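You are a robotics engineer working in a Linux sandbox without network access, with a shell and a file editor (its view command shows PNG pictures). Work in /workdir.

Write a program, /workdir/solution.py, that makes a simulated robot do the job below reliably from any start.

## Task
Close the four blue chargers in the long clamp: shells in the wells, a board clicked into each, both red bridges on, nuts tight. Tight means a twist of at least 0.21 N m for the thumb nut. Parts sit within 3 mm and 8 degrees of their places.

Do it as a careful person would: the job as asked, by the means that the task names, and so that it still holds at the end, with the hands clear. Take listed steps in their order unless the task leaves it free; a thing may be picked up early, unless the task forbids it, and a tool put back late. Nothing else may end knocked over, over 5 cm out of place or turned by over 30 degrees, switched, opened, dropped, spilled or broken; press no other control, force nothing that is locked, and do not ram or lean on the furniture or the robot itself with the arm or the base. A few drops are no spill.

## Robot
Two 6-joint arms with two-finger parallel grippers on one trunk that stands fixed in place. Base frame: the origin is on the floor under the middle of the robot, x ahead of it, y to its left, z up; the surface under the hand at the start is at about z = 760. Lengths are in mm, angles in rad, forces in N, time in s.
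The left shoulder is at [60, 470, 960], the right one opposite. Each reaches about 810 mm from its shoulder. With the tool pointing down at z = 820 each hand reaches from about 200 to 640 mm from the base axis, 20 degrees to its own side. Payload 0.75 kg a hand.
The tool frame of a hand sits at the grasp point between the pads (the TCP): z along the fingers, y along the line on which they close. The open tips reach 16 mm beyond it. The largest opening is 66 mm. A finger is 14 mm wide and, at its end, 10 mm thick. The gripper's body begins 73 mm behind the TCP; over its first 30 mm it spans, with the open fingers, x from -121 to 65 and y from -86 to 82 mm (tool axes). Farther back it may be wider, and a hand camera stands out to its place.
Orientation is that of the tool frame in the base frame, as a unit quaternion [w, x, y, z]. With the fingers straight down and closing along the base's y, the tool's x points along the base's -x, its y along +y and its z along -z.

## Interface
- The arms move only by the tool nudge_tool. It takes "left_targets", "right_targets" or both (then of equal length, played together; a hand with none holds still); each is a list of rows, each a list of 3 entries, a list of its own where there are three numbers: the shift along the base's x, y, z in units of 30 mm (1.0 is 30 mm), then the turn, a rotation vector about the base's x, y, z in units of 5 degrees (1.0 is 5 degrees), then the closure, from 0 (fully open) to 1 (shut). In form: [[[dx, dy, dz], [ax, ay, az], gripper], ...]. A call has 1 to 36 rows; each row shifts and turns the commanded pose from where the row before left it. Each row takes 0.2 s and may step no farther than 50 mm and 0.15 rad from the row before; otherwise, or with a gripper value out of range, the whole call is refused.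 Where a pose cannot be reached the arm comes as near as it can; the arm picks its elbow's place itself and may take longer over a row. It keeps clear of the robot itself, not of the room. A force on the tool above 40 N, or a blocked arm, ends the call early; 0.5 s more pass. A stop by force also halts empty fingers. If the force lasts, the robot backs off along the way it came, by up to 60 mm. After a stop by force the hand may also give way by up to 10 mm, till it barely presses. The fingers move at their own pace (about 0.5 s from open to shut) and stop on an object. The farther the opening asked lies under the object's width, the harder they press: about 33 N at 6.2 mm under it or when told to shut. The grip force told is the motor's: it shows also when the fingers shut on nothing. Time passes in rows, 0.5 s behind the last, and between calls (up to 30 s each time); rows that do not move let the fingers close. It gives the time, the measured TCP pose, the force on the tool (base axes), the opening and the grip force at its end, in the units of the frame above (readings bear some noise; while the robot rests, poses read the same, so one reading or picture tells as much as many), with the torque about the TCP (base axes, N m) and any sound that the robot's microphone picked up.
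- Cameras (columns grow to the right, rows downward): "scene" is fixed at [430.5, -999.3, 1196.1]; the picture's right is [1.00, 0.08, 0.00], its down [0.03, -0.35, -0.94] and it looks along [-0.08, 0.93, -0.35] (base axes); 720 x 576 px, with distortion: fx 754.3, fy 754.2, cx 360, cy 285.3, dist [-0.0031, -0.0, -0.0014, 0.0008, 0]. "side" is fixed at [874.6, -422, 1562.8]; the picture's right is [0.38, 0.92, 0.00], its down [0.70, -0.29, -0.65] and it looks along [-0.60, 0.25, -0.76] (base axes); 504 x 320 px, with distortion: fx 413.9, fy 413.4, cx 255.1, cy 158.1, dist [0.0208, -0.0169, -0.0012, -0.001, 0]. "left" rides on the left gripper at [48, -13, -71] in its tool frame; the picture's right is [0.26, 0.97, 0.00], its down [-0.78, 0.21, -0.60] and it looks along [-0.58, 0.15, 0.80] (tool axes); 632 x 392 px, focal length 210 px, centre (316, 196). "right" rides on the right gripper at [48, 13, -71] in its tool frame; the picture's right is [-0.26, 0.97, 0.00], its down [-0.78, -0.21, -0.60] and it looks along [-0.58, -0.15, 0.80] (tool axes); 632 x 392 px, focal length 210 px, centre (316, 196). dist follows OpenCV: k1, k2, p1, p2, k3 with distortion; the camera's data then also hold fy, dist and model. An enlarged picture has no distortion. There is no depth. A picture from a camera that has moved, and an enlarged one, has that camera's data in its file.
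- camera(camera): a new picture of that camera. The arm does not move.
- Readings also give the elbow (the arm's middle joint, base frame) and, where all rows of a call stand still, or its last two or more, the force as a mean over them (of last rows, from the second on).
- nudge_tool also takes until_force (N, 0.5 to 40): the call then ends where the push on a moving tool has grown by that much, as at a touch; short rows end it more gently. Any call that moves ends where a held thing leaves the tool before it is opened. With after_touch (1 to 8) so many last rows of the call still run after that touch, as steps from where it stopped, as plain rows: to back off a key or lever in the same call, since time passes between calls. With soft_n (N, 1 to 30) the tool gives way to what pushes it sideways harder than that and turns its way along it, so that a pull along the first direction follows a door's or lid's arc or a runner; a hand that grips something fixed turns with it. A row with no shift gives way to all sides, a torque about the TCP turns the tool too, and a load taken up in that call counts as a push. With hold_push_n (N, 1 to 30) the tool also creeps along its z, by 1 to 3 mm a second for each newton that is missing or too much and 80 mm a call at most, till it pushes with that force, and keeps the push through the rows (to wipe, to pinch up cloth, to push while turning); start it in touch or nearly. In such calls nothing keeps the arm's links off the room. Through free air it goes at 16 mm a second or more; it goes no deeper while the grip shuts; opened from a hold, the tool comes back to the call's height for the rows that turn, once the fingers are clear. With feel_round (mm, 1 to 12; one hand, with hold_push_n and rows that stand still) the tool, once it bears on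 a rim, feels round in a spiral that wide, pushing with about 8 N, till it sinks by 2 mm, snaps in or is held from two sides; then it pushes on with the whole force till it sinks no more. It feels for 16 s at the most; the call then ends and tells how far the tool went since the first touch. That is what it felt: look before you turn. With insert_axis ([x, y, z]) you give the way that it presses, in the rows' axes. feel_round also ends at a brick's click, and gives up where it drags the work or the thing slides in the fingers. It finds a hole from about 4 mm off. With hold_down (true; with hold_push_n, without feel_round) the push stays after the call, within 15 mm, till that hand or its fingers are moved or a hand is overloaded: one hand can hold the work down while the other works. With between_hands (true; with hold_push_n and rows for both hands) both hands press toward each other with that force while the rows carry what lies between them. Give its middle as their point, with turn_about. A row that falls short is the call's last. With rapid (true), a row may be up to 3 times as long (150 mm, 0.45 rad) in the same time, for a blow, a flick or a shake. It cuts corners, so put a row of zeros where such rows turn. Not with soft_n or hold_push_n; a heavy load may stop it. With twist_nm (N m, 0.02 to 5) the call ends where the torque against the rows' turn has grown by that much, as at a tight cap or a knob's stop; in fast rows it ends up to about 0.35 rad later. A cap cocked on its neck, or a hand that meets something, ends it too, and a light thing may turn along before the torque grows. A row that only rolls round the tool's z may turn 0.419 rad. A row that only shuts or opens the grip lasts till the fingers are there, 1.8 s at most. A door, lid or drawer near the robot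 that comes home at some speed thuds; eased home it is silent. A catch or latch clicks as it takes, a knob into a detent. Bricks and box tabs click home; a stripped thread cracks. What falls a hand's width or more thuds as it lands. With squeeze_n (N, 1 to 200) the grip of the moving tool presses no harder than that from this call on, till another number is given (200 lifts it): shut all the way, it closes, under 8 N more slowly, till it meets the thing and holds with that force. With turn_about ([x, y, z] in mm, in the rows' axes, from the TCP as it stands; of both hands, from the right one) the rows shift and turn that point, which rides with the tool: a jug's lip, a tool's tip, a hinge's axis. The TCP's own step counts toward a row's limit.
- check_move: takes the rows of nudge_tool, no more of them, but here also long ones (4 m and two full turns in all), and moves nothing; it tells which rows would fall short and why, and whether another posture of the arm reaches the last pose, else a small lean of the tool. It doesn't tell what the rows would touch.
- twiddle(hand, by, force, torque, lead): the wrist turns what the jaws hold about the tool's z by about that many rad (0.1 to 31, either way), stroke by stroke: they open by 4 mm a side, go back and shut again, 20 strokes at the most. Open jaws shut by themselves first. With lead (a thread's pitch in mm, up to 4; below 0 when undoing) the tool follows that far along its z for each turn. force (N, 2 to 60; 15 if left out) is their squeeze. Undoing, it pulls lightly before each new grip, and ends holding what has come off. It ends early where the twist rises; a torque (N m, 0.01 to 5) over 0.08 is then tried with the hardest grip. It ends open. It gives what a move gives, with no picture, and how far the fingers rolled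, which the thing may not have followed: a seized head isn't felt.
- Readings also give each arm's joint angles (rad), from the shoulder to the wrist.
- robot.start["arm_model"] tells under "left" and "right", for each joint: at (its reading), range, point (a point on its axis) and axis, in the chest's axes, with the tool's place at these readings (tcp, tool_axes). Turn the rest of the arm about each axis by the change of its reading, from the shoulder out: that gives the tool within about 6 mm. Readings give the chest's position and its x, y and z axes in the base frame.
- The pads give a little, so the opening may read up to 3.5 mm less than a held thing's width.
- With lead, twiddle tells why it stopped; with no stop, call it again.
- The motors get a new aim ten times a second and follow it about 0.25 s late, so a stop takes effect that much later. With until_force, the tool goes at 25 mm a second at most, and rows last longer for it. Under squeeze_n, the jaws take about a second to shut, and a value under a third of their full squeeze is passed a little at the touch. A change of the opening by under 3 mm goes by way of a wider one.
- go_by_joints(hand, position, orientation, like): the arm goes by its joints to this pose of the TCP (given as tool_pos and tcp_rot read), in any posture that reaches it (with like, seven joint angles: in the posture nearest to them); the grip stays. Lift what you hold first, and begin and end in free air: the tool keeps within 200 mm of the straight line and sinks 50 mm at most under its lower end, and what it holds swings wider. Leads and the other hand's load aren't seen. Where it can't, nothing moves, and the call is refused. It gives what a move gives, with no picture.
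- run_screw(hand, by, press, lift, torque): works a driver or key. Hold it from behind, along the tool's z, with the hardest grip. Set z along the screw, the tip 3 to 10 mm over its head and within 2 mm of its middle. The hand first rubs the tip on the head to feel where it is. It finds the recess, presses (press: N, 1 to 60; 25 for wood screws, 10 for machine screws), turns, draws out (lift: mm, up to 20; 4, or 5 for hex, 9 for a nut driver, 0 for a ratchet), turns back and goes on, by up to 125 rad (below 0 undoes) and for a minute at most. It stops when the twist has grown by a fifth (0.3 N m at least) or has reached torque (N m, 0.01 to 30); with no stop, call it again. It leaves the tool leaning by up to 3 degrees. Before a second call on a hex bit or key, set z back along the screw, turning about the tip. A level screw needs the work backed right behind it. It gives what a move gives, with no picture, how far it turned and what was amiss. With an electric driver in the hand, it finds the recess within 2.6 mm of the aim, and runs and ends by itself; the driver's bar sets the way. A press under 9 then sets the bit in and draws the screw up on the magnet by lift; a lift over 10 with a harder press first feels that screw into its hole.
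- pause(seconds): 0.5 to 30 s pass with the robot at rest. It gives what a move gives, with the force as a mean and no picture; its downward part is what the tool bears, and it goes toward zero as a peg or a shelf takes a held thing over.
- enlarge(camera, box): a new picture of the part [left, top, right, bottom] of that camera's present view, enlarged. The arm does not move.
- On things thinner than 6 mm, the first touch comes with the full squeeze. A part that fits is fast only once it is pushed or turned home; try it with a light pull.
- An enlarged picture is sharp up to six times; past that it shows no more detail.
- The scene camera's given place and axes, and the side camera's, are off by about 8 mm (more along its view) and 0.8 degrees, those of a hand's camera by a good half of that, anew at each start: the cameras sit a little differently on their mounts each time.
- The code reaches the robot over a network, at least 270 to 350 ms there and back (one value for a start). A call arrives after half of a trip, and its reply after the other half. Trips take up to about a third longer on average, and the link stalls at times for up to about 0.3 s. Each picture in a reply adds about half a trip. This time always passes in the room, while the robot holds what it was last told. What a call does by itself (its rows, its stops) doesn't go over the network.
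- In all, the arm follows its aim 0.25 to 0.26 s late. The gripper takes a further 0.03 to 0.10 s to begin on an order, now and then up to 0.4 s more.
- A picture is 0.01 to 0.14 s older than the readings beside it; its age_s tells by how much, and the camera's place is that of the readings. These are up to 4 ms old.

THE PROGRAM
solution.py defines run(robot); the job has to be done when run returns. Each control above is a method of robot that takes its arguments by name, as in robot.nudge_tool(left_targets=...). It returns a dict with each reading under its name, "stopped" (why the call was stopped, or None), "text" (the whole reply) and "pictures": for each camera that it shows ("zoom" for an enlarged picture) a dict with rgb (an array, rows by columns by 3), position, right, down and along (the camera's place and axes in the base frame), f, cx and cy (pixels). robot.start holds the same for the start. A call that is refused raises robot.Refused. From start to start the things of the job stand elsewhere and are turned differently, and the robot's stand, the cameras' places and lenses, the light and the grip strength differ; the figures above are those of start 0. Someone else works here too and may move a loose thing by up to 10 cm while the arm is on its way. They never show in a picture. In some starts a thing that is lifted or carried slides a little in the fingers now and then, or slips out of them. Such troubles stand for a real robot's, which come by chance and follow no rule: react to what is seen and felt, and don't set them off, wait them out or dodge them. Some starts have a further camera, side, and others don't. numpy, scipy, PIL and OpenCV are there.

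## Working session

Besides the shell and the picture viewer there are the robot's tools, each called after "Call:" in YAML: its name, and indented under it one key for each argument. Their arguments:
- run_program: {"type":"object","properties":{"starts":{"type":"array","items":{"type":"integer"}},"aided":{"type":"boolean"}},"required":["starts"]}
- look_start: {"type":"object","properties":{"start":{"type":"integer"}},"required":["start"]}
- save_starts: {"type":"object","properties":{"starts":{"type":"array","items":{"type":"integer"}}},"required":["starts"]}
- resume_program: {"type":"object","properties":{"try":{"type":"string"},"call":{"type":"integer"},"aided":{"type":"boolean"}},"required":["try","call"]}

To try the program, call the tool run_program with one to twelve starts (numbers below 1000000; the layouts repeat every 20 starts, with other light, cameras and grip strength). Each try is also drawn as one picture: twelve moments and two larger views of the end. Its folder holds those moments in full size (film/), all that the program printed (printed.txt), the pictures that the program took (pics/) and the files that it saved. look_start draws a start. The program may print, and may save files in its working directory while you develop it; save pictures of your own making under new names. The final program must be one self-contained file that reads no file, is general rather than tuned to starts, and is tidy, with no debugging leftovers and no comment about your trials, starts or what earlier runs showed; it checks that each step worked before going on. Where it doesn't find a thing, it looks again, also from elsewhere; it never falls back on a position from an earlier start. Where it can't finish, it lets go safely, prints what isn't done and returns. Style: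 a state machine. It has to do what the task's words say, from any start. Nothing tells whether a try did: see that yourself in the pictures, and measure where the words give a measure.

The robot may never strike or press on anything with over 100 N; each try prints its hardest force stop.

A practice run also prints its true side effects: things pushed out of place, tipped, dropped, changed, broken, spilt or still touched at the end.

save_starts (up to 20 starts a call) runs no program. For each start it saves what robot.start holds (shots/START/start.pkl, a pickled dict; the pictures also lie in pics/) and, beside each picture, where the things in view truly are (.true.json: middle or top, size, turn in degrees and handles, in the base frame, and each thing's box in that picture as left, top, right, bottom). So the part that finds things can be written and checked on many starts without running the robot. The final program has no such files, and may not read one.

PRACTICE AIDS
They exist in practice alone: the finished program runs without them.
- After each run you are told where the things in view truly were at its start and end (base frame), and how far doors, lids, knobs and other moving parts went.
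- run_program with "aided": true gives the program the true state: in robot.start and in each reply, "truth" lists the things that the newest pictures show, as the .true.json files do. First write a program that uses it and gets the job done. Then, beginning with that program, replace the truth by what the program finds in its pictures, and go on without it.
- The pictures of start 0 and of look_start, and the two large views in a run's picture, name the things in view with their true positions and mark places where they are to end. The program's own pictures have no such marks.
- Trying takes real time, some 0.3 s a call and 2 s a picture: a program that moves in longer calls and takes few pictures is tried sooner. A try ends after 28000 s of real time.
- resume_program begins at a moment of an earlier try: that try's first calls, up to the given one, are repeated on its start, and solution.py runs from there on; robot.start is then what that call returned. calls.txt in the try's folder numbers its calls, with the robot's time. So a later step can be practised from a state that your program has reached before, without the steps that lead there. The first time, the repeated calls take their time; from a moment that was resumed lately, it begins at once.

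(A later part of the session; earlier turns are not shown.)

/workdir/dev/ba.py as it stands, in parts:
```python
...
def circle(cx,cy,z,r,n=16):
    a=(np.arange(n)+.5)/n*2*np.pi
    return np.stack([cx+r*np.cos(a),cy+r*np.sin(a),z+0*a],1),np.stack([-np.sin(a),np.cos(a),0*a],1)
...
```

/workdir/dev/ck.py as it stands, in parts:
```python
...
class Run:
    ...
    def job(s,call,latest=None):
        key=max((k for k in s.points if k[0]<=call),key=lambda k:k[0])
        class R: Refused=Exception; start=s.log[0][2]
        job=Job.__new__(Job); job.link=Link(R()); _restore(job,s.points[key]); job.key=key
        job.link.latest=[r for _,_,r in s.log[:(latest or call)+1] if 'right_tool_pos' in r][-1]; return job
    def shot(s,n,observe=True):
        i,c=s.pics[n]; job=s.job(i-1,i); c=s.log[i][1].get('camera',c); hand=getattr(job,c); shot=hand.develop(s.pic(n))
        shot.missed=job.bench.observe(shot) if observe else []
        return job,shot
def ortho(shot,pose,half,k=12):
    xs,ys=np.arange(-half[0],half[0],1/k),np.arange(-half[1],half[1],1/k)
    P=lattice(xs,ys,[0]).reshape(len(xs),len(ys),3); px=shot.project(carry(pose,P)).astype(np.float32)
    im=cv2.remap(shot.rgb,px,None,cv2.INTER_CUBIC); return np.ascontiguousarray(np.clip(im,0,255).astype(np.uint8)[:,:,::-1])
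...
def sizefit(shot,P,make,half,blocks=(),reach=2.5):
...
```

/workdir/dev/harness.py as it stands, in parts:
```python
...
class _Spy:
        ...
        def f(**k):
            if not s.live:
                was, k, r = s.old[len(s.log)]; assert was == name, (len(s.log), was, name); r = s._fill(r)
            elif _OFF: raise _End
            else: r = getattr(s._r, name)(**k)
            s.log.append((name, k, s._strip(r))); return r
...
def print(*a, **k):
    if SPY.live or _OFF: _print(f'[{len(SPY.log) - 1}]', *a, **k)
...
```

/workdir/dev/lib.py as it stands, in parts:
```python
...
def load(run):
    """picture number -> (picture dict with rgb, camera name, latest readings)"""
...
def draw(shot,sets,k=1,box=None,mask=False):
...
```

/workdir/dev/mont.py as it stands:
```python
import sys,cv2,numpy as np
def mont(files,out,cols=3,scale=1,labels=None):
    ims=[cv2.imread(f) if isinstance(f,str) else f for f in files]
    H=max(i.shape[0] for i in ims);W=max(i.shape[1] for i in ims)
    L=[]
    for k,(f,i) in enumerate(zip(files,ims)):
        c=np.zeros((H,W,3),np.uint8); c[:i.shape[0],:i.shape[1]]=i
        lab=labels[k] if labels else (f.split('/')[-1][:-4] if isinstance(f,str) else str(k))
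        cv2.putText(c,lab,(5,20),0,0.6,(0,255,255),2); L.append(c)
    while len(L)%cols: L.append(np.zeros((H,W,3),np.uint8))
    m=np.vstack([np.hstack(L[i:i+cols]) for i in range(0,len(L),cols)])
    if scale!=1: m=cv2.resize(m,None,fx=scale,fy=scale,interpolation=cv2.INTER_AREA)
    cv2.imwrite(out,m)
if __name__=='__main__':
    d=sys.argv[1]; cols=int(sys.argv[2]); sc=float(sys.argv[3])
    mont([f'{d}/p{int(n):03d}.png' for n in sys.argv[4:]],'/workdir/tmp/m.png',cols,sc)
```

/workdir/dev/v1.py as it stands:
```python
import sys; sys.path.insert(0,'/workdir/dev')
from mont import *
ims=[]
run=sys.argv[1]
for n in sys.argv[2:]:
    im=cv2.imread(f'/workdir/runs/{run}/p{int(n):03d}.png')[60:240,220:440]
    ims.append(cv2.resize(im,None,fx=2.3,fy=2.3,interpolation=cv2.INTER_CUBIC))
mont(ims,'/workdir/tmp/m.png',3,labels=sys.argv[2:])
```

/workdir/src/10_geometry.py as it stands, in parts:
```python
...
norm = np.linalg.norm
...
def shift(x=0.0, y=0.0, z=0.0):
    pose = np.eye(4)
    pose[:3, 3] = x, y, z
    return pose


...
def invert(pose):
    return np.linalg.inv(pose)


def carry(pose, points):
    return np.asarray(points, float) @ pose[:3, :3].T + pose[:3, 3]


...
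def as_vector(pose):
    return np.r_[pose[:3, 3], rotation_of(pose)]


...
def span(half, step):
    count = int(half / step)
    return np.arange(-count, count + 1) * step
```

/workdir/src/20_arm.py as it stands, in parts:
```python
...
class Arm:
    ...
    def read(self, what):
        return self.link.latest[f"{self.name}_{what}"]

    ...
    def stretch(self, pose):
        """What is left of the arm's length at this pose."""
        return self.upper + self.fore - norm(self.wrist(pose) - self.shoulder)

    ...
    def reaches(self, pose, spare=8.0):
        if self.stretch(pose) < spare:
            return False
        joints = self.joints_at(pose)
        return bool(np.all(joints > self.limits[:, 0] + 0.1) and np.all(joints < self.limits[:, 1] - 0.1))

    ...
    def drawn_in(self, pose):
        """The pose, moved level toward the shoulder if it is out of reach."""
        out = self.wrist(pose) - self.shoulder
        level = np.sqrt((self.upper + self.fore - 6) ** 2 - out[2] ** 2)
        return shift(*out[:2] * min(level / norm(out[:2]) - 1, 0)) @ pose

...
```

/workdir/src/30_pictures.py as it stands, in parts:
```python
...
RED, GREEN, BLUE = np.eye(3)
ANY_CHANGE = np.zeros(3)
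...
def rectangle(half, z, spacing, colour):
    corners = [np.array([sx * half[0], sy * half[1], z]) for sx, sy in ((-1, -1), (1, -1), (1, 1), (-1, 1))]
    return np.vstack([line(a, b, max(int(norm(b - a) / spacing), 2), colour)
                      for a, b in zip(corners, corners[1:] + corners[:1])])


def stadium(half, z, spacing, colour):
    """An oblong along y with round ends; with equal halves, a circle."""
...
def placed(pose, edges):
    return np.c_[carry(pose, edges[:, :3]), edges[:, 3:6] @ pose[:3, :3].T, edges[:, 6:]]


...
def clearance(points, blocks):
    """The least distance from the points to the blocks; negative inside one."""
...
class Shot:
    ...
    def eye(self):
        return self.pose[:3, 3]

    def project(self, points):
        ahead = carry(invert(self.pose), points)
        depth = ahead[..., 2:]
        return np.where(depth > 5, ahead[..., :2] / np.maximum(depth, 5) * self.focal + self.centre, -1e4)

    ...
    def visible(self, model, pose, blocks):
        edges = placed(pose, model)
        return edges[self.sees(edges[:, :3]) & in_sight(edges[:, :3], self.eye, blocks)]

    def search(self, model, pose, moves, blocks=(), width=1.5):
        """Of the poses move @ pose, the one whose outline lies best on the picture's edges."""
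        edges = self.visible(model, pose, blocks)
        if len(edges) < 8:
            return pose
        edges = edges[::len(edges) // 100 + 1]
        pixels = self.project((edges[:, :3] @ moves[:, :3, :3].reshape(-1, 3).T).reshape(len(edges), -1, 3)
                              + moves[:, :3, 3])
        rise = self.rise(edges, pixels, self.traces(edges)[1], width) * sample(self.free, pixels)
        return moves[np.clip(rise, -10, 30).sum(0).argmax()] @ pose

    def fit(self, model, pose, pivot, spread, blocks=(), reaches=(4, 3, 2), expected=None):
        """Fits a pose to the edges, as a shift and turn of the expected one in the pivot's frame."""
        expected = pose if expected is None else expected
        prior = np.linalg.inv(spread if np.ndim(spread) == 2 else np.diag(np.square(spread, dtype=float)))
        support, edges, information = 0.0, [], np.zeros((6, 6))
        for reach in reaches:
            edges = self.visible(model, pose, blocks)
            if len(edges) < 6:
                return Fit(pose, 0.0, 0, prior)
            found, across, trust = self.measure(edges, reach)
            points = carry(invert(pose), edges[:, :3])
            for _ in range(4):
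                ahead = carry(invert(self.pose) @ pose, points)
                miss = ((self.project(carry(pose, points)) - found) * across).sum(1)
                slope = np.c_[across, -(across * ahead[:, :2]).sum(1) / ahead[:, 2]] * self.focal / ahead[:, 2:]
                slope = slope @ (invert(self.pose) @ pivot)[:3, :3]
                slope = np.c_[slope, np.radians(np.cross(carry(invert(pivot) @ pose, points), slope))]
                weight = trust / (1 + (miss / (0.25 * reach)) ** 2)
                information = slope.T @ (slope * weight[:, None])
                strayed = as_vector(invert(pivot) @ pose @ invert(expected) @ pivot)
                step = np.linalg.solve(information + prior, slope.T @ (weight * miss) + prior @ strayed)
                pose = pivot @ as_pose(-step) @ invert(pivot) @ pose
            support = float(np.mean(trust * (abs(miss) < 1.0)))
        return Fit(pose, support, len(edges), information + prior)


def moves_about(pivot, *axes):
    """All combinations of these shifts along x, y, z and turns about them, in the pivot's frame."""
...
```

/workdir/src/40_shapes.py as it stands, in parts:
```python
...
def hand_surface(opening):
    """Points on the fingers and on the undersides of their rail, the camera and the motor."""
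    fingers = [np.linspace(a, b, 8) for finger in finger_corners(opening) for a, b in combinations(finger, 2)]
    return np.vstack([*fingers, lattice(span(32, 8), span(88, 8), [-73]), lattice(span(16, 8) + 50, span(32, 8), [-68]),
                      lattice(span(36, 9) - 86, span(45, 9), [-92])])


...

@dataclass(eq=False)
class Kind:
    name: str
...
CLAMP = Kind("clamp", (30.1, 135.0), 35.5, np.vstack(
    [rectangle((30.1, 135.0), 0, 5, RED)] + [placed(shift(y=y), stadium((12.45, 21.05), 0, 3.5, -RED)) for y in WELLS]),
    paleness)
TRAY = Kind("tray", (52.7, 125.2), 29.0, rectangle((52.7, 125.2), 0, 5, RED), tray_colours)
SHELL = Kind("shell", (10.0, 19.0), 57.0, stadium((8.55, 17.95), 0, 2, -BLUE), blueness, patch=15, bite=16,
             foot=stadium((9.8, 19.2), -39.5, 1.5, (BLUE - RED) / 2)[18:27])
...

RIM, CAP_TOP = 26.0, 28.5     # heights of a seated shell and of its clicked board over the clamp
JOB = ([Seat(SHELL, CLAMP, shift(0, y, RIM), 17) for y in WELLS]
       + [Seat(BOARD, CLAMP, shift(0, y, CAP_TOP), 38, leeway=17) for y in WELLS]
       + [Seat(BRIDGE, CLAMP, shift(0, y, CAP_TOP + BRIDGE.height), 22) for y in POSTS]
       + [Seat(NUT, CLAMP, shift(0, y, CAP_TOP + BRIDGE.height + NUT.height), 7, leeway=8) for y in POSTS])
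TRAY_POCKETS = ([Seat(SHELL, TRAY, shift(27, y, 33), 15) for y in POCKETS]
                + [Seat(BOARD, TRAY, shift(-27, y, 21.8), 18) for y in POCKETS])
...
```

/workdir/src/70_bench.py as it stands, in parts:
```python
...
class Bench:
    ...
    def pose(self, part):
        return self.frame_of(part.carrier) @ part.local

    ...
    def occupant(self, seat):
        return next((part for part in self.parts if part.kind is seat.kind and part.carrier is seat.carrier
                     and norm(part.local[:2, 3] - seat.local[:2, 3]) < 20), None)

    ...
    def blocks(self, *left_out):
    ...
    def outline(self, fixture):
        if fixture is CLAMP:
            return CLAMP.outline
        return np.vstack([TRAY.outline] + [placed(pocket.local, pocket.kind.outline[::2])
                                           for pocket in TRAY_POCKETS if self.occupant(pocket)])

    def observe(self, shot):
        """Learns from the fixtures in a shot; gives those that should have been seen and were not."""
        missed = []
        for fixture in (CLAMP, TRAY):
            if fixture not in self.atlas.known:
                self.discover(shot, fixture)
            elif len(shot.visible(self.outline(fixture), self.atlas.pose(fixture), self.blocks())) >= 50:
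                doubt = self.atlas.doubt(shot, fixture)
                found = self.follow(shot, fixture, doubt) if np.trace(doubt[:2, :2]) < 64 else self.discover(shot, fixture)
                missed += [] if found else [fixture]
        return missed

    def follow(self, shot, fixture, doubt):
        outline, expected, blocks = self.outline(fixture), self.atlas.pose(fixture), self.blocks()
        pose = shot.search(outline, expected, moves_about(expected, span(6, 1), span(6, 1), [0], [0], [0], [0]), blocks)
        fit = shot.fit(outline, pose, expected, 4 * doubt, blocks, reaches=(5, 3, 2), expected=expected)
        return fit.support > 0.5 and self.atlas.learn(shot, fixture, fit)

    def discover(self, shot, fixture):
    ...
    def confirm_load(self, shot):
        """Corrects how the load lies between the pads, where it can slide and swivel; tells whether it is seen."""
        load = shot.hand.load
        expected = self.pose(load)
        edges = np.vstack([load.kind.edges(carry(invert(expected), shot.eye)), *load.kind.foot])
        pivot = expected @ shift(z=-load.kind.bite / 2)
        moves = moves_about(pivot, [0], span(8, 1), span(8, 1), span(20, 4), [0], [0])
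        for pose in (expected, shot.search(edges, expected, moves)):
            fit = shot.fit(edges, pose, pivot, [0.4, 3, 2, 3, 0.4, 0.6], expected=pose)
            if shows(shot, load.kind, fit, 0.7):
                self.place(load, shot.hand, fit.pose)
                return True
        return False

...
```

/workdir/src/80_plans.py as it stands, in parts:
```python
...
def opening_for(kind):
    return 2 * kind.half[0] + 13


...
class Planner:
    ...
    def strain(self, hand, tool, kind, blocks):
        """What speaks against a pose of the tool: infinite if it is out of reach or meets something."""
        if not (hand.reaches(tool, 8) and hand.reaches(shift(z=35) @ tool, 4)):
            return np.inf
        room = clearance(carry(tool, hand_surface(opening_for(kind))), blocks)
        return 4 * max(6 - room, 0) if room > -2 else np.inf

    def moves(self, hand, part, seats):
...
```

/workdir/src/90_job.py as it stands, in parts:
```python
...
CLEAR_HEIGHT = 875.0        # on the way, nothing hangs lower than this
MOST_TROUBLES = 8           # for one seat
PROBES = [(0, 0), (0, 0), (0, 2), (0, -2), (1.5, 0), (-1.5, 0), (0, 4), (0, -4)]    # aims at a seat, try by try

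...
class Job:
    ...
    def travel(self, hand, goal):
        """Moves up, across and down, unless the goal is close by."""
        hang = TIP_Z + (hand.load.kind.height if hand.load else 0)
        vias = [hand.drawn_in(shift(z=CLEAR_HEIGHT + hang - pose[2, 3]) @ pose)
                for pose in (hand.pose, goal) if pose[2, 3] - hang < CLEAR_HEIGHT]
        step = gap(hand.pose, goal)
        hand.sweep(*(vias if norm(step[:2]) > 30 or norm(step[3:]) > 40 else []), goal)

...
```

```bash
cd /workdir; head -36 runs/021_start8/printed.txt | cut -c1-330; python3 dev/v1.py 021_start8 45 46 47 48 49
```

```text
[534]  > tighten
[534]    tool (-0.5 1.0 72.7) lean 0.4 q6 2.196 w 26.3 33.1 F [-0.1  0.6 12.3] T [-0.13, 0.27, -0.01] t 873.7 | None | []
[535]    tool (-0.1 -0.9 76.6) lean 0.6 q6 2.171 w 62.7 0.1 F [2.7  1.7  0.79] T [-0.13, 0.13, 0.01] t 928.2 | None | ['fingers rolled: 6.301', 'strokes: 6']
[537]    confirm p45 nut True s0.90/52 moved (0.0 -0.4 -0.5 0.3 -0.0 -0.0) at (0.0 64.6 66.0) 
[546]    lower n7 met=False [-0.4 -1.4 z4.4 F2] [-0.1 -1.2 z2.9 F2] [-1.1 -0.7 z2.1 F0] [-1.1 -0.6 z1.9 F0] [0.5 0.6 z1.5 F3] [1.5 1.2 z1.0 F2] [0.0 0.0 z-0.4 F1]
[546]    tool (0.1 0.0 70.6) lean 0.2 q6 -2.875 w 43.6 0.0 F [0.6 0.3 0.7] T [0.13, -0.13, -0.01] t 953.4 | None | []
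[547]    tool (6.0 -2.0 74.4) lean 1.6 q6 0.881 w 66.0 0.2 F [-0.25  0.39  1.54] T [0.02, 0.12, 0.01] t 1004.0 | None | ['fingers rolled: 10.001', 'strokes: 4']
[549]    confirm p46 nut True s0.95/52 moved (0.2 0.2 -2.9 -0.1 -0.1 0.0) at (0.2 64.8 63.0) 
[560]    lower n9 met=False [-0.8 -1.4 z2.7 F-1] [0.1 -1.6 z2.8 F-1] [1.5 -0.2 z2.4 F-1] [0.5 0.6 z2.7 F-3] [-1.2 -0.1 z2.6 F-2] [-1.1 0.0 z2.9 F-2] [-0.5 -0.4 z3.3 F-1] [1.8 0.6 z1.6 F3] [0.3 -0.5 z0.1 F1]
[560]    tool (0.6 -0.3 68.1) lean 1.2 q6 -2.873 w 43.8 0.1 F [-0.7 -0.5  1. ] T [0.08, -0.18, 0.0] t 1029.1 | None | []
[561]    tool (0.0 0.4 69.8) lean 2.4 q6 1.851 w 64.2 0.0 F [-0.68 -0.72 -0.42] T [-0.11, 0.07, 0.04] t 1096.5 | None | ['fingers rolled: 10.001', 'strokes: 7']
[563]    confirm p47 nut True s0.95/52 moved (-0.2 -0.6 -1.2 0.3 0.2 0.0) at (0.0 64.2 61.8) 
[567]    lower n2 met=False [-1.1 -0.6 z1.3 F1] [-1.0 -0.2 z0.6 F2]
[567]    tool (-0.8 0.0 67.4) lean 1.3 q6 -2.87 w 44.3 0.1 F [2.7 1.4 2.3] T [-0.14, 0.14, 0.01] t 1113.5 | None | []
[568]    tool (-0.3 0.4 68.3) lean 1.4 q6 1.819 w 42.1 0.2 F [1.48 1.08 0.58] T [-0.11, 0.16, 0.04] t 1166.9 | None | ['fingers rolled: 10.001', 'strokes: 7']
[570]    confirm p48 nut True s0.97/52 moved (-0.0 -0.2 -2.1 0.3 0.2 0.0) at (-0.0 64.1 59.7) 
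[575]    lower n3 met=False [0.3 -0.7 z4.6 F0] [-0.8 -0.0 z0.8 F1] [-0.8 -0.4 z0.3 F2]
[575]    tool (-0.6 -0.2 65.0) lean 0.9 q6 -2.872 w 43.9 0.0 F [-1.1 -0.6  1.5] T [-0.06, 0.02, 0.02] t 1184.9 | None | []
[576]    tool (-0.4 -0.5 64.2) lean 0.9 q6 2.528 w 26.8 15.4 F [ 1.1 -0.1 -1.3] T [0.13, 0.06, 0.05] t 1194.0 | it has come off its thread and is still held | ['heard: pop', 'fingers rolled: 5.411', 'strokes: 2', 'stopped: it has come off its thread and is still held']
[578]    confirm p49 nut True s1.00/52 moved (-0.2 0.0 -1.2 -0.3 0.0 0.0) at (-0.2 64.1 58.6) 
[579]    lower n0 met=False
[580]    tool (-2.2 -1.3 63.5) lean 1.4 q6 1.611 w 44.6 0.0 F [ 1.32  1.28 -2.39] T [0.08, -0.19, 0.0] t 1200.7 | None | []
[581]    tool (-2.4 -1.3 63.8) lean 1.4 q6 1.645 w 44.6 0.0 F [ 3.14  2.79 -1.83] T [-0.04, -0.01, 0.01] t 1202.1 | None | []
[582]    tool (-2.5 -1.3 64.0) lean 1.5 q6 1.693 w 44.6 0.0 F [ 3.44  2.72 -1.87] T [-0.04, 0.01, 0.04] t 1203.6 | None | []
[583]    tool (0.0 -0.1 64.8) lean 0.9 q6 1.696 w 27.3 33.0 F [ 6.59  4.84 -2.56] T [-0.06, 0.03, 0.04] t 1205.3 | None | []
[584]    tool (0.1 -0.2 64.8) lean 0.8 q6 1.726 w 27.3 33.0 F [9.38 6.89 0.22] T [-0.1, 0.33, 0.04] t 1206.8 | None | []
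[585]    tool (0.0 -0.1 64.9) lean 0.7 q6 1.755 w 27.3 32.6 F [ 6.68  5.14 -1.1 ] T [0.01, -0.09, 0.06] t 1208.2 | None | []
[586]    tool (-0.1 -0.1 64.9) lean 0.7 q6 1.786 w 27.3 32.6 F [ 3.69  3.34 -5.49] T [0.33, -0.33, 0.01] t 1209.7 | None | []
[587]    tool (-0.1 -0.1 64.9) lean 0.8 q6 1.815 w 27.3 33.1 F [ 7.5   5.91 -3.29] T [-0.02, -0.1, 0.06] t 1211.1 | None | []
[588]    tool (-0.1 -0.1 64.9) lean 0.7 q6 1.848 w 27.3 33.3 F [ 4.96  4.31 -5.34] T [0.04, -0.04, 0.08] t 1212.6 | None | []
[589]    tool (-0.0 -0.2 64.9) lean 0.7 q6 1.878 w 27.3 33.2 F [ 7.47  5.74 -3.36] T [-0.06, 0.01, 0.09] t 1214.0 | None | []
[590]    tool (-0.0 -0.1 64.9) lean 0.7 q6 1.914 w 27.3 33.0 F [ 3.92  3.02 -4.55] T [0.28, -0.17, 0.06] t 1215.5 | None | []
[591]    tool (-0.0 -0.2 64.9) lean 0.7 q6 1.939 w 27.3 32.3 F [ 7.6   5.65 -2.57] T [-0.03, 0.02, 0.09] t 1216.9 | None | []
[592]    tool (-0.0 -0.1 64.9) lean 0.6 q6 1.974 w 27.3 32.7 F [ 3.79  2.81 -4.69] T [0.31, -0.26, 0.06] t 1218.4 | None | []
[593]    tool (-0.0 -0.2 64.9) lean 0.6 q6 1.999 w 27.3 32.8 F [ 6.9   5.5  -2.76] T [0.05, -0.15, 0.1] t 1219.9 | None | []
[594]    tool (-0.0 -0.2 64.8) lean 0.6 q6 2.033 w 27.3 32.9 F [ 6.11  4.48 -2.47] T [-0.06, 0.14, 0.11] t 1221.3 | None | []
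```

View /workdir/tmp/m.png

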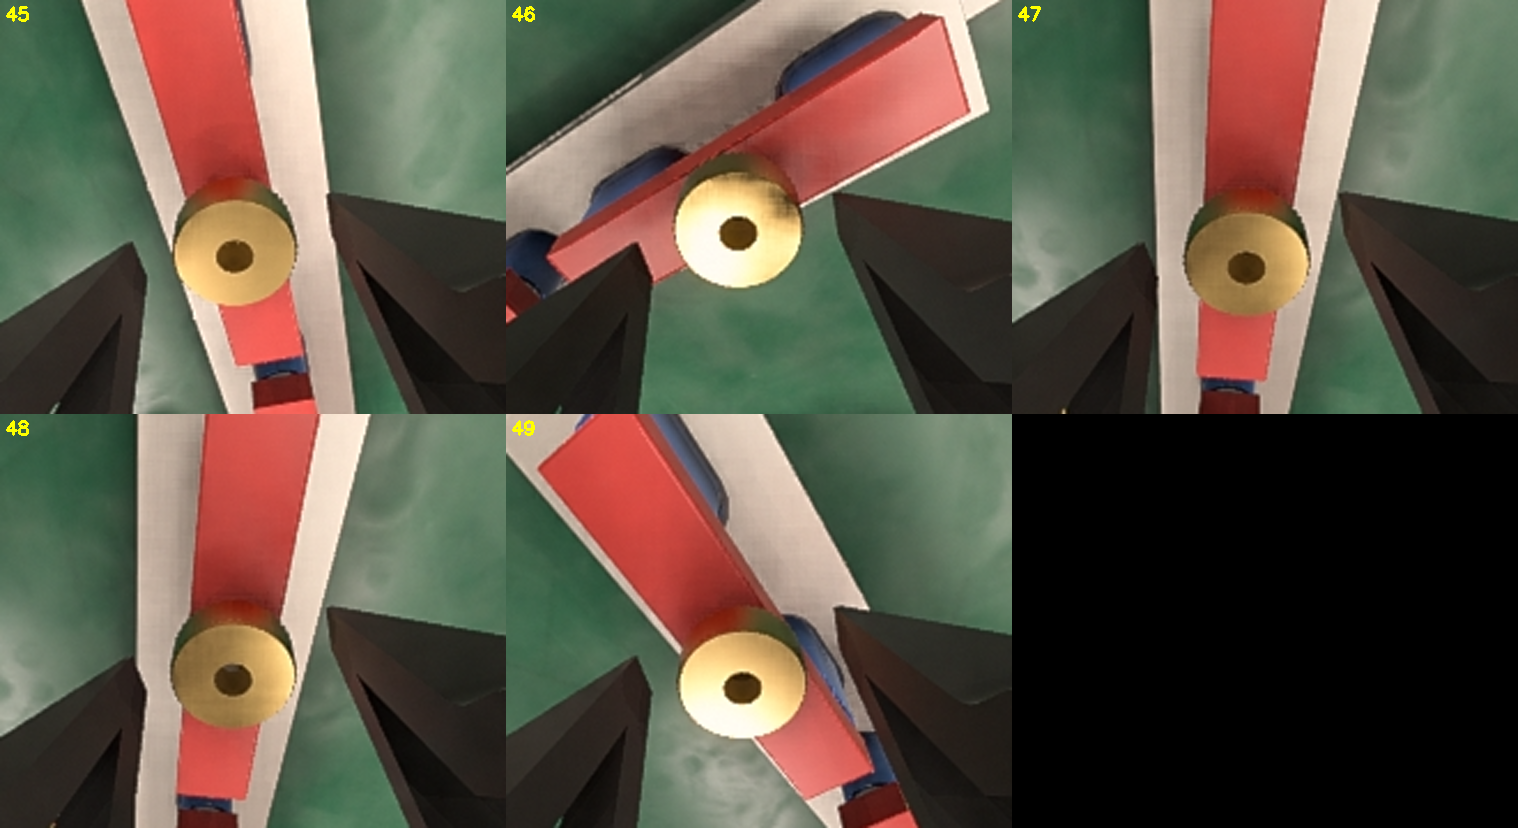

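```bash
cd /workdir && cat > dev/v9.py <<'E'
exec(open('/workdir/dev/ck.py').read())
ims=[]
for run,n in (('019_start8',25),('019_start8',28),('019_start8',31),('019_start5',47),('019_start5',50),('019_start5',56),('019_start12',15)):
    r=Run(run); job,shot=r.shot(n); b=job.bench; F=b.atlas.pose(TRAY); f=shot.fit(b.outline(TRAY),F,F,[2,2,2,1,1,1],b.blocks()); F=f.pose
    for seat in TRAY_POCKETS:
        if b.occupant(seat): continue
        P=F@shift(*seat.local[:2,3]); eye=carry(invert(P),shot.eye)
        x=sizefit(shot,P,lambda h:stadium(h,0,1.5,-RED),(12.4,21),b.blocks(),4) if seat.kind is SHELL else sizefit(shot,P,lambda h:rectangle(h,0,1.5,-RED),(8.5,16.5),b.blocks(),4)
        if x is not None: print(run,n,seat.kind.name,seat.local[1,3],eye[:2]/eye[2],x)
    if n in (28,56):
        k=6; im=ortho(shot,F,(56,128),k)
        for seat in TRAY_POCKETS:
            for e in placed(seat.local,stadium((12.4,21),0,1.5,-RED) if seat.kind is SHELL else rectangle((8.5,16.5),0,1.5,-RED)): cv2.circle(im,(int((e[1]+128)*k),int((e[0]+56)*k)),1,(255,0,255),-1)
        ims.append(im)
mont(ims,'/workdir/tmp/m.png',1,.8)
E
python3 dev/v9.py
```

```text
[0] 019_start8 25 shell -30.0 [-0.32  0.37] [ 0.    0.23  0.11 11.16 20.54  0.15]
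[0] 019_start8 25 board -90.0 [0.06 0.79] [-0.02  0.18  0.13  7.22 17.82  0.07]
[0] 019_start8 28 shell 30.0 [-0.32  0.36] [ 0.04  0.08 -0.09 11.16 20.5   0.17]
[0] 019_start8 28 board -90.0 [0.06 1.22] [-0.01  0.07  0.35  7.16 17.65  0.06]
[0] 019_start8 28 board -30.0 [0.06 0.79] [-0.02  0.05  0.15  7.19 17.84  0.08]
[0] 019_start8 31 shell 90.0 [-0.31  0.25] [ 0.03  0.07 -0.08 11.17 20.57  0.17]
[0] 019_start8 31 board -90.0 [0.08 1.55] [-0.01  0.11  0.26  7.12 17.66  0.06]
[0] 019_start8 31 board -30.0 [0.08 1.12] [-0.04  0.05  0.16  7.18 17.74  0.07]
[0] 019_start8 31 board 30.0 [0.08 0.68] [-0.01 -0.01  0.06  7.24 17.77  0.08]
[0] 019_start5 47 shell -90.0 [-0.4   0.28] [-0.18 -0.22  0.21 11.26 20.66  0.2 ]
[0] 019_start5 50 shell 30.0 [-0.28 -0.42] [-0.02  0.16 -0.07 11.19 20.56  0.17]
[0] 019_start5 56 shell 90.0 [-0.29 -0.4 ] [ 0.05  0.24  0.18 11.15 20.49  0.17]
[0] 019_start12 15 shell -90.0 [0.05 0.92] [-0.18  0.46  0.27 11.02 20.07  0.92]
[0] 019_start12 15 shell -30.0 [0.05 0.53] [-0.13  0.37  0.11 11.03 20.23  0.11]
```

View /workdir/tmp/m.png

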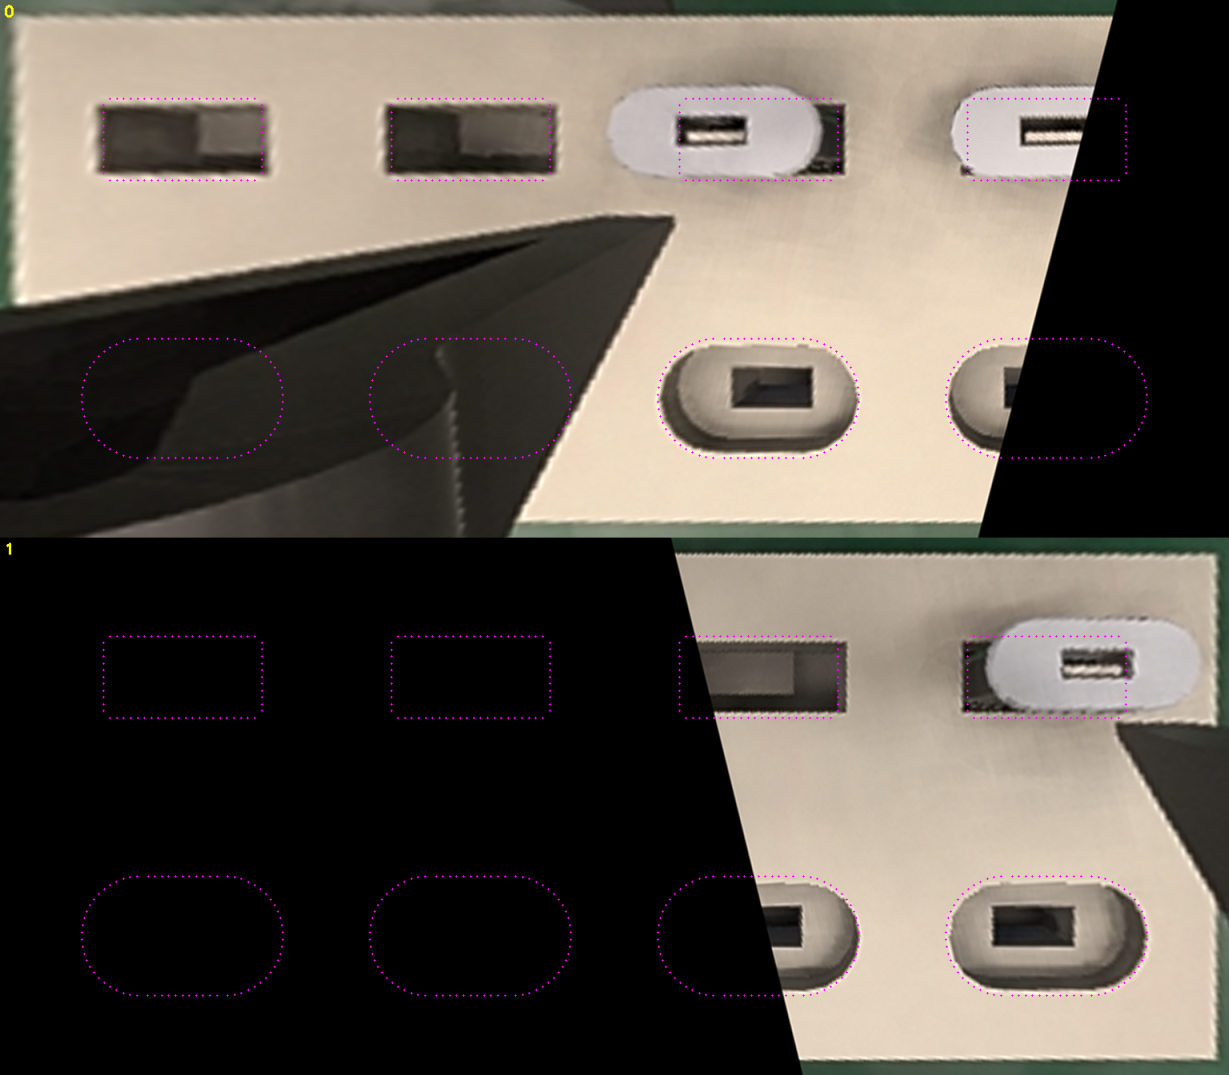

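```bash
cd /workdir && python3 - <<'E'
def sub(f,*pairs):
    s=open(f).read()
    for a,b in pairs:
        assert a in s,(f,a); s=s.replace(a,b)
    open(f,'w').write(s)
sub('src/30_pictures.py',
('''    def search(self, model''','''    def lengths(self, edges):
        """How much edge in the picture each sample stands for."""
        return np.minimum(norm(np.gradient(self.project(edges[:, :3]), axis=0), axis=1), 8)

    def search(self, model'''),
('''        edges = edges[::len(edges) // 100 + 1]
''','''        along = np.cumsum(self.lengths(edges))
        edges = edges[np.unique(np.searchsorted(along, np.linspace(0, along[-1], 100)))]
'''),
('support = float(np.mean(trust * (abs(miss) < 1.0)))','support = float(np.average(trust * (abs(miss) < 1.0), weights=self.lengths(edges)))'))
s=open('src/40_shapes.py').read()
a=s.index('SHELL = Kind('); b=s.index('@dataclass(eq=False)\nclass Part')
s=s[:a]+'''SHELL = Kind("shell", (10.0, 19.0), 57.0, stadium((8.55, 17.95), 0, 2, -BLUE), blueness, patch=15, bite=22,
             foot=stadium((9.8, 19.2), -39.5, 1.5, (BLUE - RED) / 2)[18:27])
SOCKET = rectangle((2.55, 6.2), 0, 1.2, -GREEN)
BASE_PLATE = rectangle((7.05, 15.3), -39, 1.5, 2 * GREEN - RED - BLUE)
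BOARD = Kind("board", (7.95, 18.2), 40.0, np.vstack([stadium((7.9, 18.1), 0, 2.5, ANY_CHANGE), SOCKET]), paleness,
             patch=12, bite=16, hole=SOCKET, foot=BASE_PLATE[BASE_PLATE[:, 1] > 10], skirt=3.4)
SQUARE_HOLE, ROUND_HOLE = rectangle((5.55, 5.55), 0, 2.5, -RED), stadium((4.05, 4.05), 0, 1.5, -RED)
BRIDGE = Kind("bridge", (11.0, 53.9), 14.0, np.vstack([rectangle((11.0, 53.9), 0, 3, (RED - GREEN) / 2), SQUARE_HOLE]),
              redness, patch=45, bite=12, spins=(0, 180), hole=SQUARE_HOLE)
NUT = Kind("nut", (14.0, 14.0), 16.0, np.vstack([stadium((13.4, 13.4), 0, 2.5, ANY_CHANGE), ROUND_HOLE]),
           brassiness, patch=9, bite=13, spins=tuple(range(0, 360, 15)), hole=ROUND_HOLE)
EMPTY_POCKETS = {SHELL: stadium((11.15, 20.5), 0, 4, -RED), BOARD: rectangle((7.2, 17.8), 0, 4, -RED)}


'''+s[b:]
s=s.replace('RIM, CAP_TOP = 26.0, 28.5','RIM, CAP_TOP = 26.0, 29.0').replace('38, leeway=17)','38, leeway=19)').replace('7, leeway=8)','7, leeway=9.5)')
open('src/40_shapes.py','w').write(s)
sub('src/70_bench.py',
('''        return np.vstack([TRAY.outline] + [placed(pocket.local, pocket.kind.outline[::2])
                                           for pocket in TRAY_POCKETS if self.occupant(pocket)])
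''','''        return np.vstack([TRAY.outline] + [
            placed(pocket.local, pocket.kind.outline[::2]) if self.occupant(pocket)
            else placed(shift(*pocket.local[:2, 3]), EMPTY_POCKETS[pocket.kind]) for pocket in TRAY_POCKETS])
'''),
('''                doubt = self.atlas.doubt(shot, fixture)
                found = self.follow(shot, fixture, doubt) if np.trace(doubt[:2, :2]) < 64 else self.discover(shot, fixture)
                missed += [] if found else [fixture]
''','''                if not (self.follow(shot, fixture) or self.discover(shot, fixture)):
                    missed.append(fixture)
'''),
('''    def follow(self, shot, fixture, doubt):
        outline, expected, blocks = self.outline(fixture), self.atlas.pose(fixture), self.blocks()
        pose = shot.search(outline, expected, moves_about(expected, span(6, 1), span(6, 1), [0], [0], [0], [0]), blocks)
        fit = shot.fit(outline, pose, expected, 4 * doubt, blocks, reaches=(5, 3, 2), expected=expected)
        return fit.support > 0.5 and''','''    def follow(self, shot, fixture):
        outline, expected, blocks = self.outline(fixture), self.atlas.pose(fixture), self.blocks()
        doubt = self.atlas.doubt(shot, fixture)
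        x, y, z, _, _, yaw = np.clip(2.5 * np.sqrt(np.diag(doubt)), [6, 6, 0, 0, 0, 0], [28, 28, 8, 0, 0, 3])
        step = max(x, y, 12) / 12
        moves = moves_about(expected, span(x, step), span(y, step), span(z, 4), [0], [0], span(yaw, 1.5))
        pose = shot.search(outline, expected, moves, blocks, width=1.5 * step ** 0.5)
        fit = shot.fit(outline, pose, expected, 4 * doubt, blocks, reaches=(7, 5, 3, 2), expected=expected)
        return fit.support > 0.6 and'''),
('''        edges = np.vstack([load.kind.edges(carry(invert(expected), shot.eye)), *load.kind.foot])
''','''        eye = carry(invert(expected), shot.eye)
        edges = np.vstack([load.kind.edges(eye), *(load.kind.foot if eye[1] > 28 else ())])
'''),
('span(8, 1), span(8, 1), span(20, 4), [0], [0])','span(8, 1), span(16, 1), span(20, 4), [0], [0])'),
('[0.4, 3, 2, 3, 0.4, 0.6]','[0.4, 3, 3, 1.5, 0.4, 0.6]'))
sub('src/80_plans.py',
('''        if not (hand.reaches(tool, 8) and hand.reaches(shift(z=35) @ tool, 4)):
            return np.inf
        room = clearance(carry(tool, hand_surface(opening_for(kind))), blocks)
        return 4 * max(6 - room, 0) if room > -2 else np.inf
''','''        lifted = shift(z=35) @ tool
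        if not (hand.reaches(tool) and hand.reaches(lifted)):
            return np.inf
        room = clearance(carry(tool, hand_surface(opening_for(kind))), blocks)
        return 4 * max(min(kind.slack, 6) - room, 0) + 0.8 * max(22 - hand.stretch(lifted), 0) if room > -2 else np.inf
'''.replace('min(kind.slack, 6)','6')))
sub('src/20_arm.py',('self.upper + self.fore - 6) ** 2','self.upper + self.fore - 10) ** 2'))
sub('src/90_job.py',
('PROBES = [(0, 0), (0, 0), (0, 2), (0, -2), (1.5, 0), (-1.5, 0), (0, 4), (0, -4)]','PROBES = [(0, 0), (0, 0), (0.9, 0), (-0.9, 0), (0, 2), (0, -2), (1.8, 0), (-1.8, 0)]'),
('MOST_TROUBLES = 8 ','MOST_TROUBLES = 12'),
('''else []), goal)''','''else []), goal, pace=20 if hand.load else 35)'''))
E
cat > dev/v7.py <<'E'
exec(open('/workdir/dev/ck.py').read())
ims=[]
for run,n in (('019_start12',19),('019_start12',20),('019_start8',38),('019_start8',39),('019_start5',9),('019_start5',32),('019_start5',57),('019_start5',58),('019_start5',14),('019_start5',42)):
    r=Run(run); job,shot=r.shot(n,False); b=job.bench; F=TRAY if n not in (32,14,42) else CLAMP; P=b.atlas.pose(F); cam=shot.pose
    print(run,n,shot.hand.name,b.follow(shot,F),f'{shot.last.support:.2f}/{shot.last.count}',as_vector(invert(P)@shot.last.pose),np.degrees(shot.hand.offsets))
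    sets=[shot.visible(b.outline(f),b.atlas.pose(f),b.blocks()) for f in (TRAY,CLAMP)]
    if shot.hand.load: b.confirm_load(shot)
    ims.append(draw(shot,sets,1.0))
mont(ims[:6],'/workdir/tmp/m.png',2)
E
time python3 dev/v7.py; cat dev/t11.py
```

```text
[0] 019_start12 19 left True 0.84/37 [ 3.96  3.43 -2.9   0.25  0.28  1.81] [ 0.29 -0.21  0.28  0.44  0.14  0.78]
[0] 019_start12 20 left True 0.91/38 [ 2.08  2.96 -3.2   0.78  0.07  1.37] [-0.01 -0.14  0.25  0.86 -0.35  0.98]
[0]    load p0 True s0.93/34 slid (-0.1 -0.4 -7.2 0.3 0.0 -0.1) w19.5 
[0] 019_start8 38 left False 0.55/150 [-3.78  2.94 -1.72 -0.17 -0.29 -1.05] [ 1.33  0.65 -0.04 -2.31 -2.46  1.43]
[0]    load p0 True s0.95/72 slid (0.1 -1.1 -2.8 -0.2 0.0 -0.3) w21.0 
[0] 019_start8 39 left False 0.51/220 [-3.04  2.67 -0.09  0.   -0.97 -1.13] [ 1.33  0.65 -0.04 -2.31 -2.46  1.43]
[0] 019_start5 9 right True 0.97/148 [-10.05  -9.88  -0.05   0.03  -0.29  -0.75] [-0.08 -0.03  0.32 -0.35  2.26  0.43]
[0] 019_start5 32 right True 0.97/88 [ 0.49  0.11  0.47 -0.17 -0.1  -0.01] [-0.53  0.36 -0.34 -0.13  2.74  0.18]
[0]    load p0 True s0.86/29 slid (0.4 0.1 -5.3 -0.3 0.0 -0.2) w19.4 
[0] 019_start5 57 left True 0.98/132 [ 0.22  0.87  0.17  0.02  0.06 -0.14] [ 1.8   0.09  0.22 -2.74 -1.16  2.45]
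[0]    load p0 True s0.97/59 slid (-0.2 0.1 0.3 0.3 -0.1 -0.2) w16.0 
[0] 019_start5 58 left True 0.99/133 [ 0.47 -0.33 -0.09 -0.07  0.03  0.2 ] [ 1.82  0.1   0.21 -2.74 -1.12  2.43]
[0]    load p0 True s0.95/59 slid (0.1 0.3 0.5 0.0 -0.1 -0.1) w16.0 
[0] 019_start5 14 right True 0.91/87 [-2.78 -1.76  0.11 -0.42  0.14 -0.14] [ 0.14  0.55 -0.66 -0.27  2.91  0.49]
[0]    load p0 True s0.92/35 slid (-0.2 -3.7 -6.0 -3.2 -0.0 0.1) w19.3 
[0] 019_start5 42 right True 0.97/81 [ 0.52 -0.1   0.34 -0.02 -0.02 -0.03] [-0.54  0.28 -0.31 -0.13  2.73  0.19]
[0]    load p0 True s0.96/57 slid (0.3 0.2 1.0 0.4 -0.1 0.1) w15.9 
# offline: plans for each surveyed layout
exec(open('/workdir/dev/t10.py').read().split("    T=truth(st)")[0]+'''
    L,R=H; PL=Planner(B,R,L); spots=sum([B.free_spots(s) for s in shots],[]); out=[]; t0=time.time()
    for seat in JOB:
        for _ in range(3):
            p=PL.route(seat,spots)
            if not p: out.append(seat.kind.name+'?'); break
            out.append(f'{p.part.kind.name[:2]}{p.hand.name[0].upper()}{lean_of(p.grip@DOWN):.0f}'+(f'/{p.cost:.0f}' if abs(p.cost-lean_of(p.grip@DOWN))>2 else '')+('' if p.seat is seat else '>'+(p.seat.carrier.name[0] if p.seat.carrier else 'm')))
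            p.part.carrier,p.part.local=p.seat.carrier,p.seat.local
            if p.seat is seat: B.fitted.append(p.part); break
    print(st,*out,len(spots),f'{time.time()-t0:.0f}s')
''')
real	0m6.180s
user	0m6.670s
sys	0m0.747s
```

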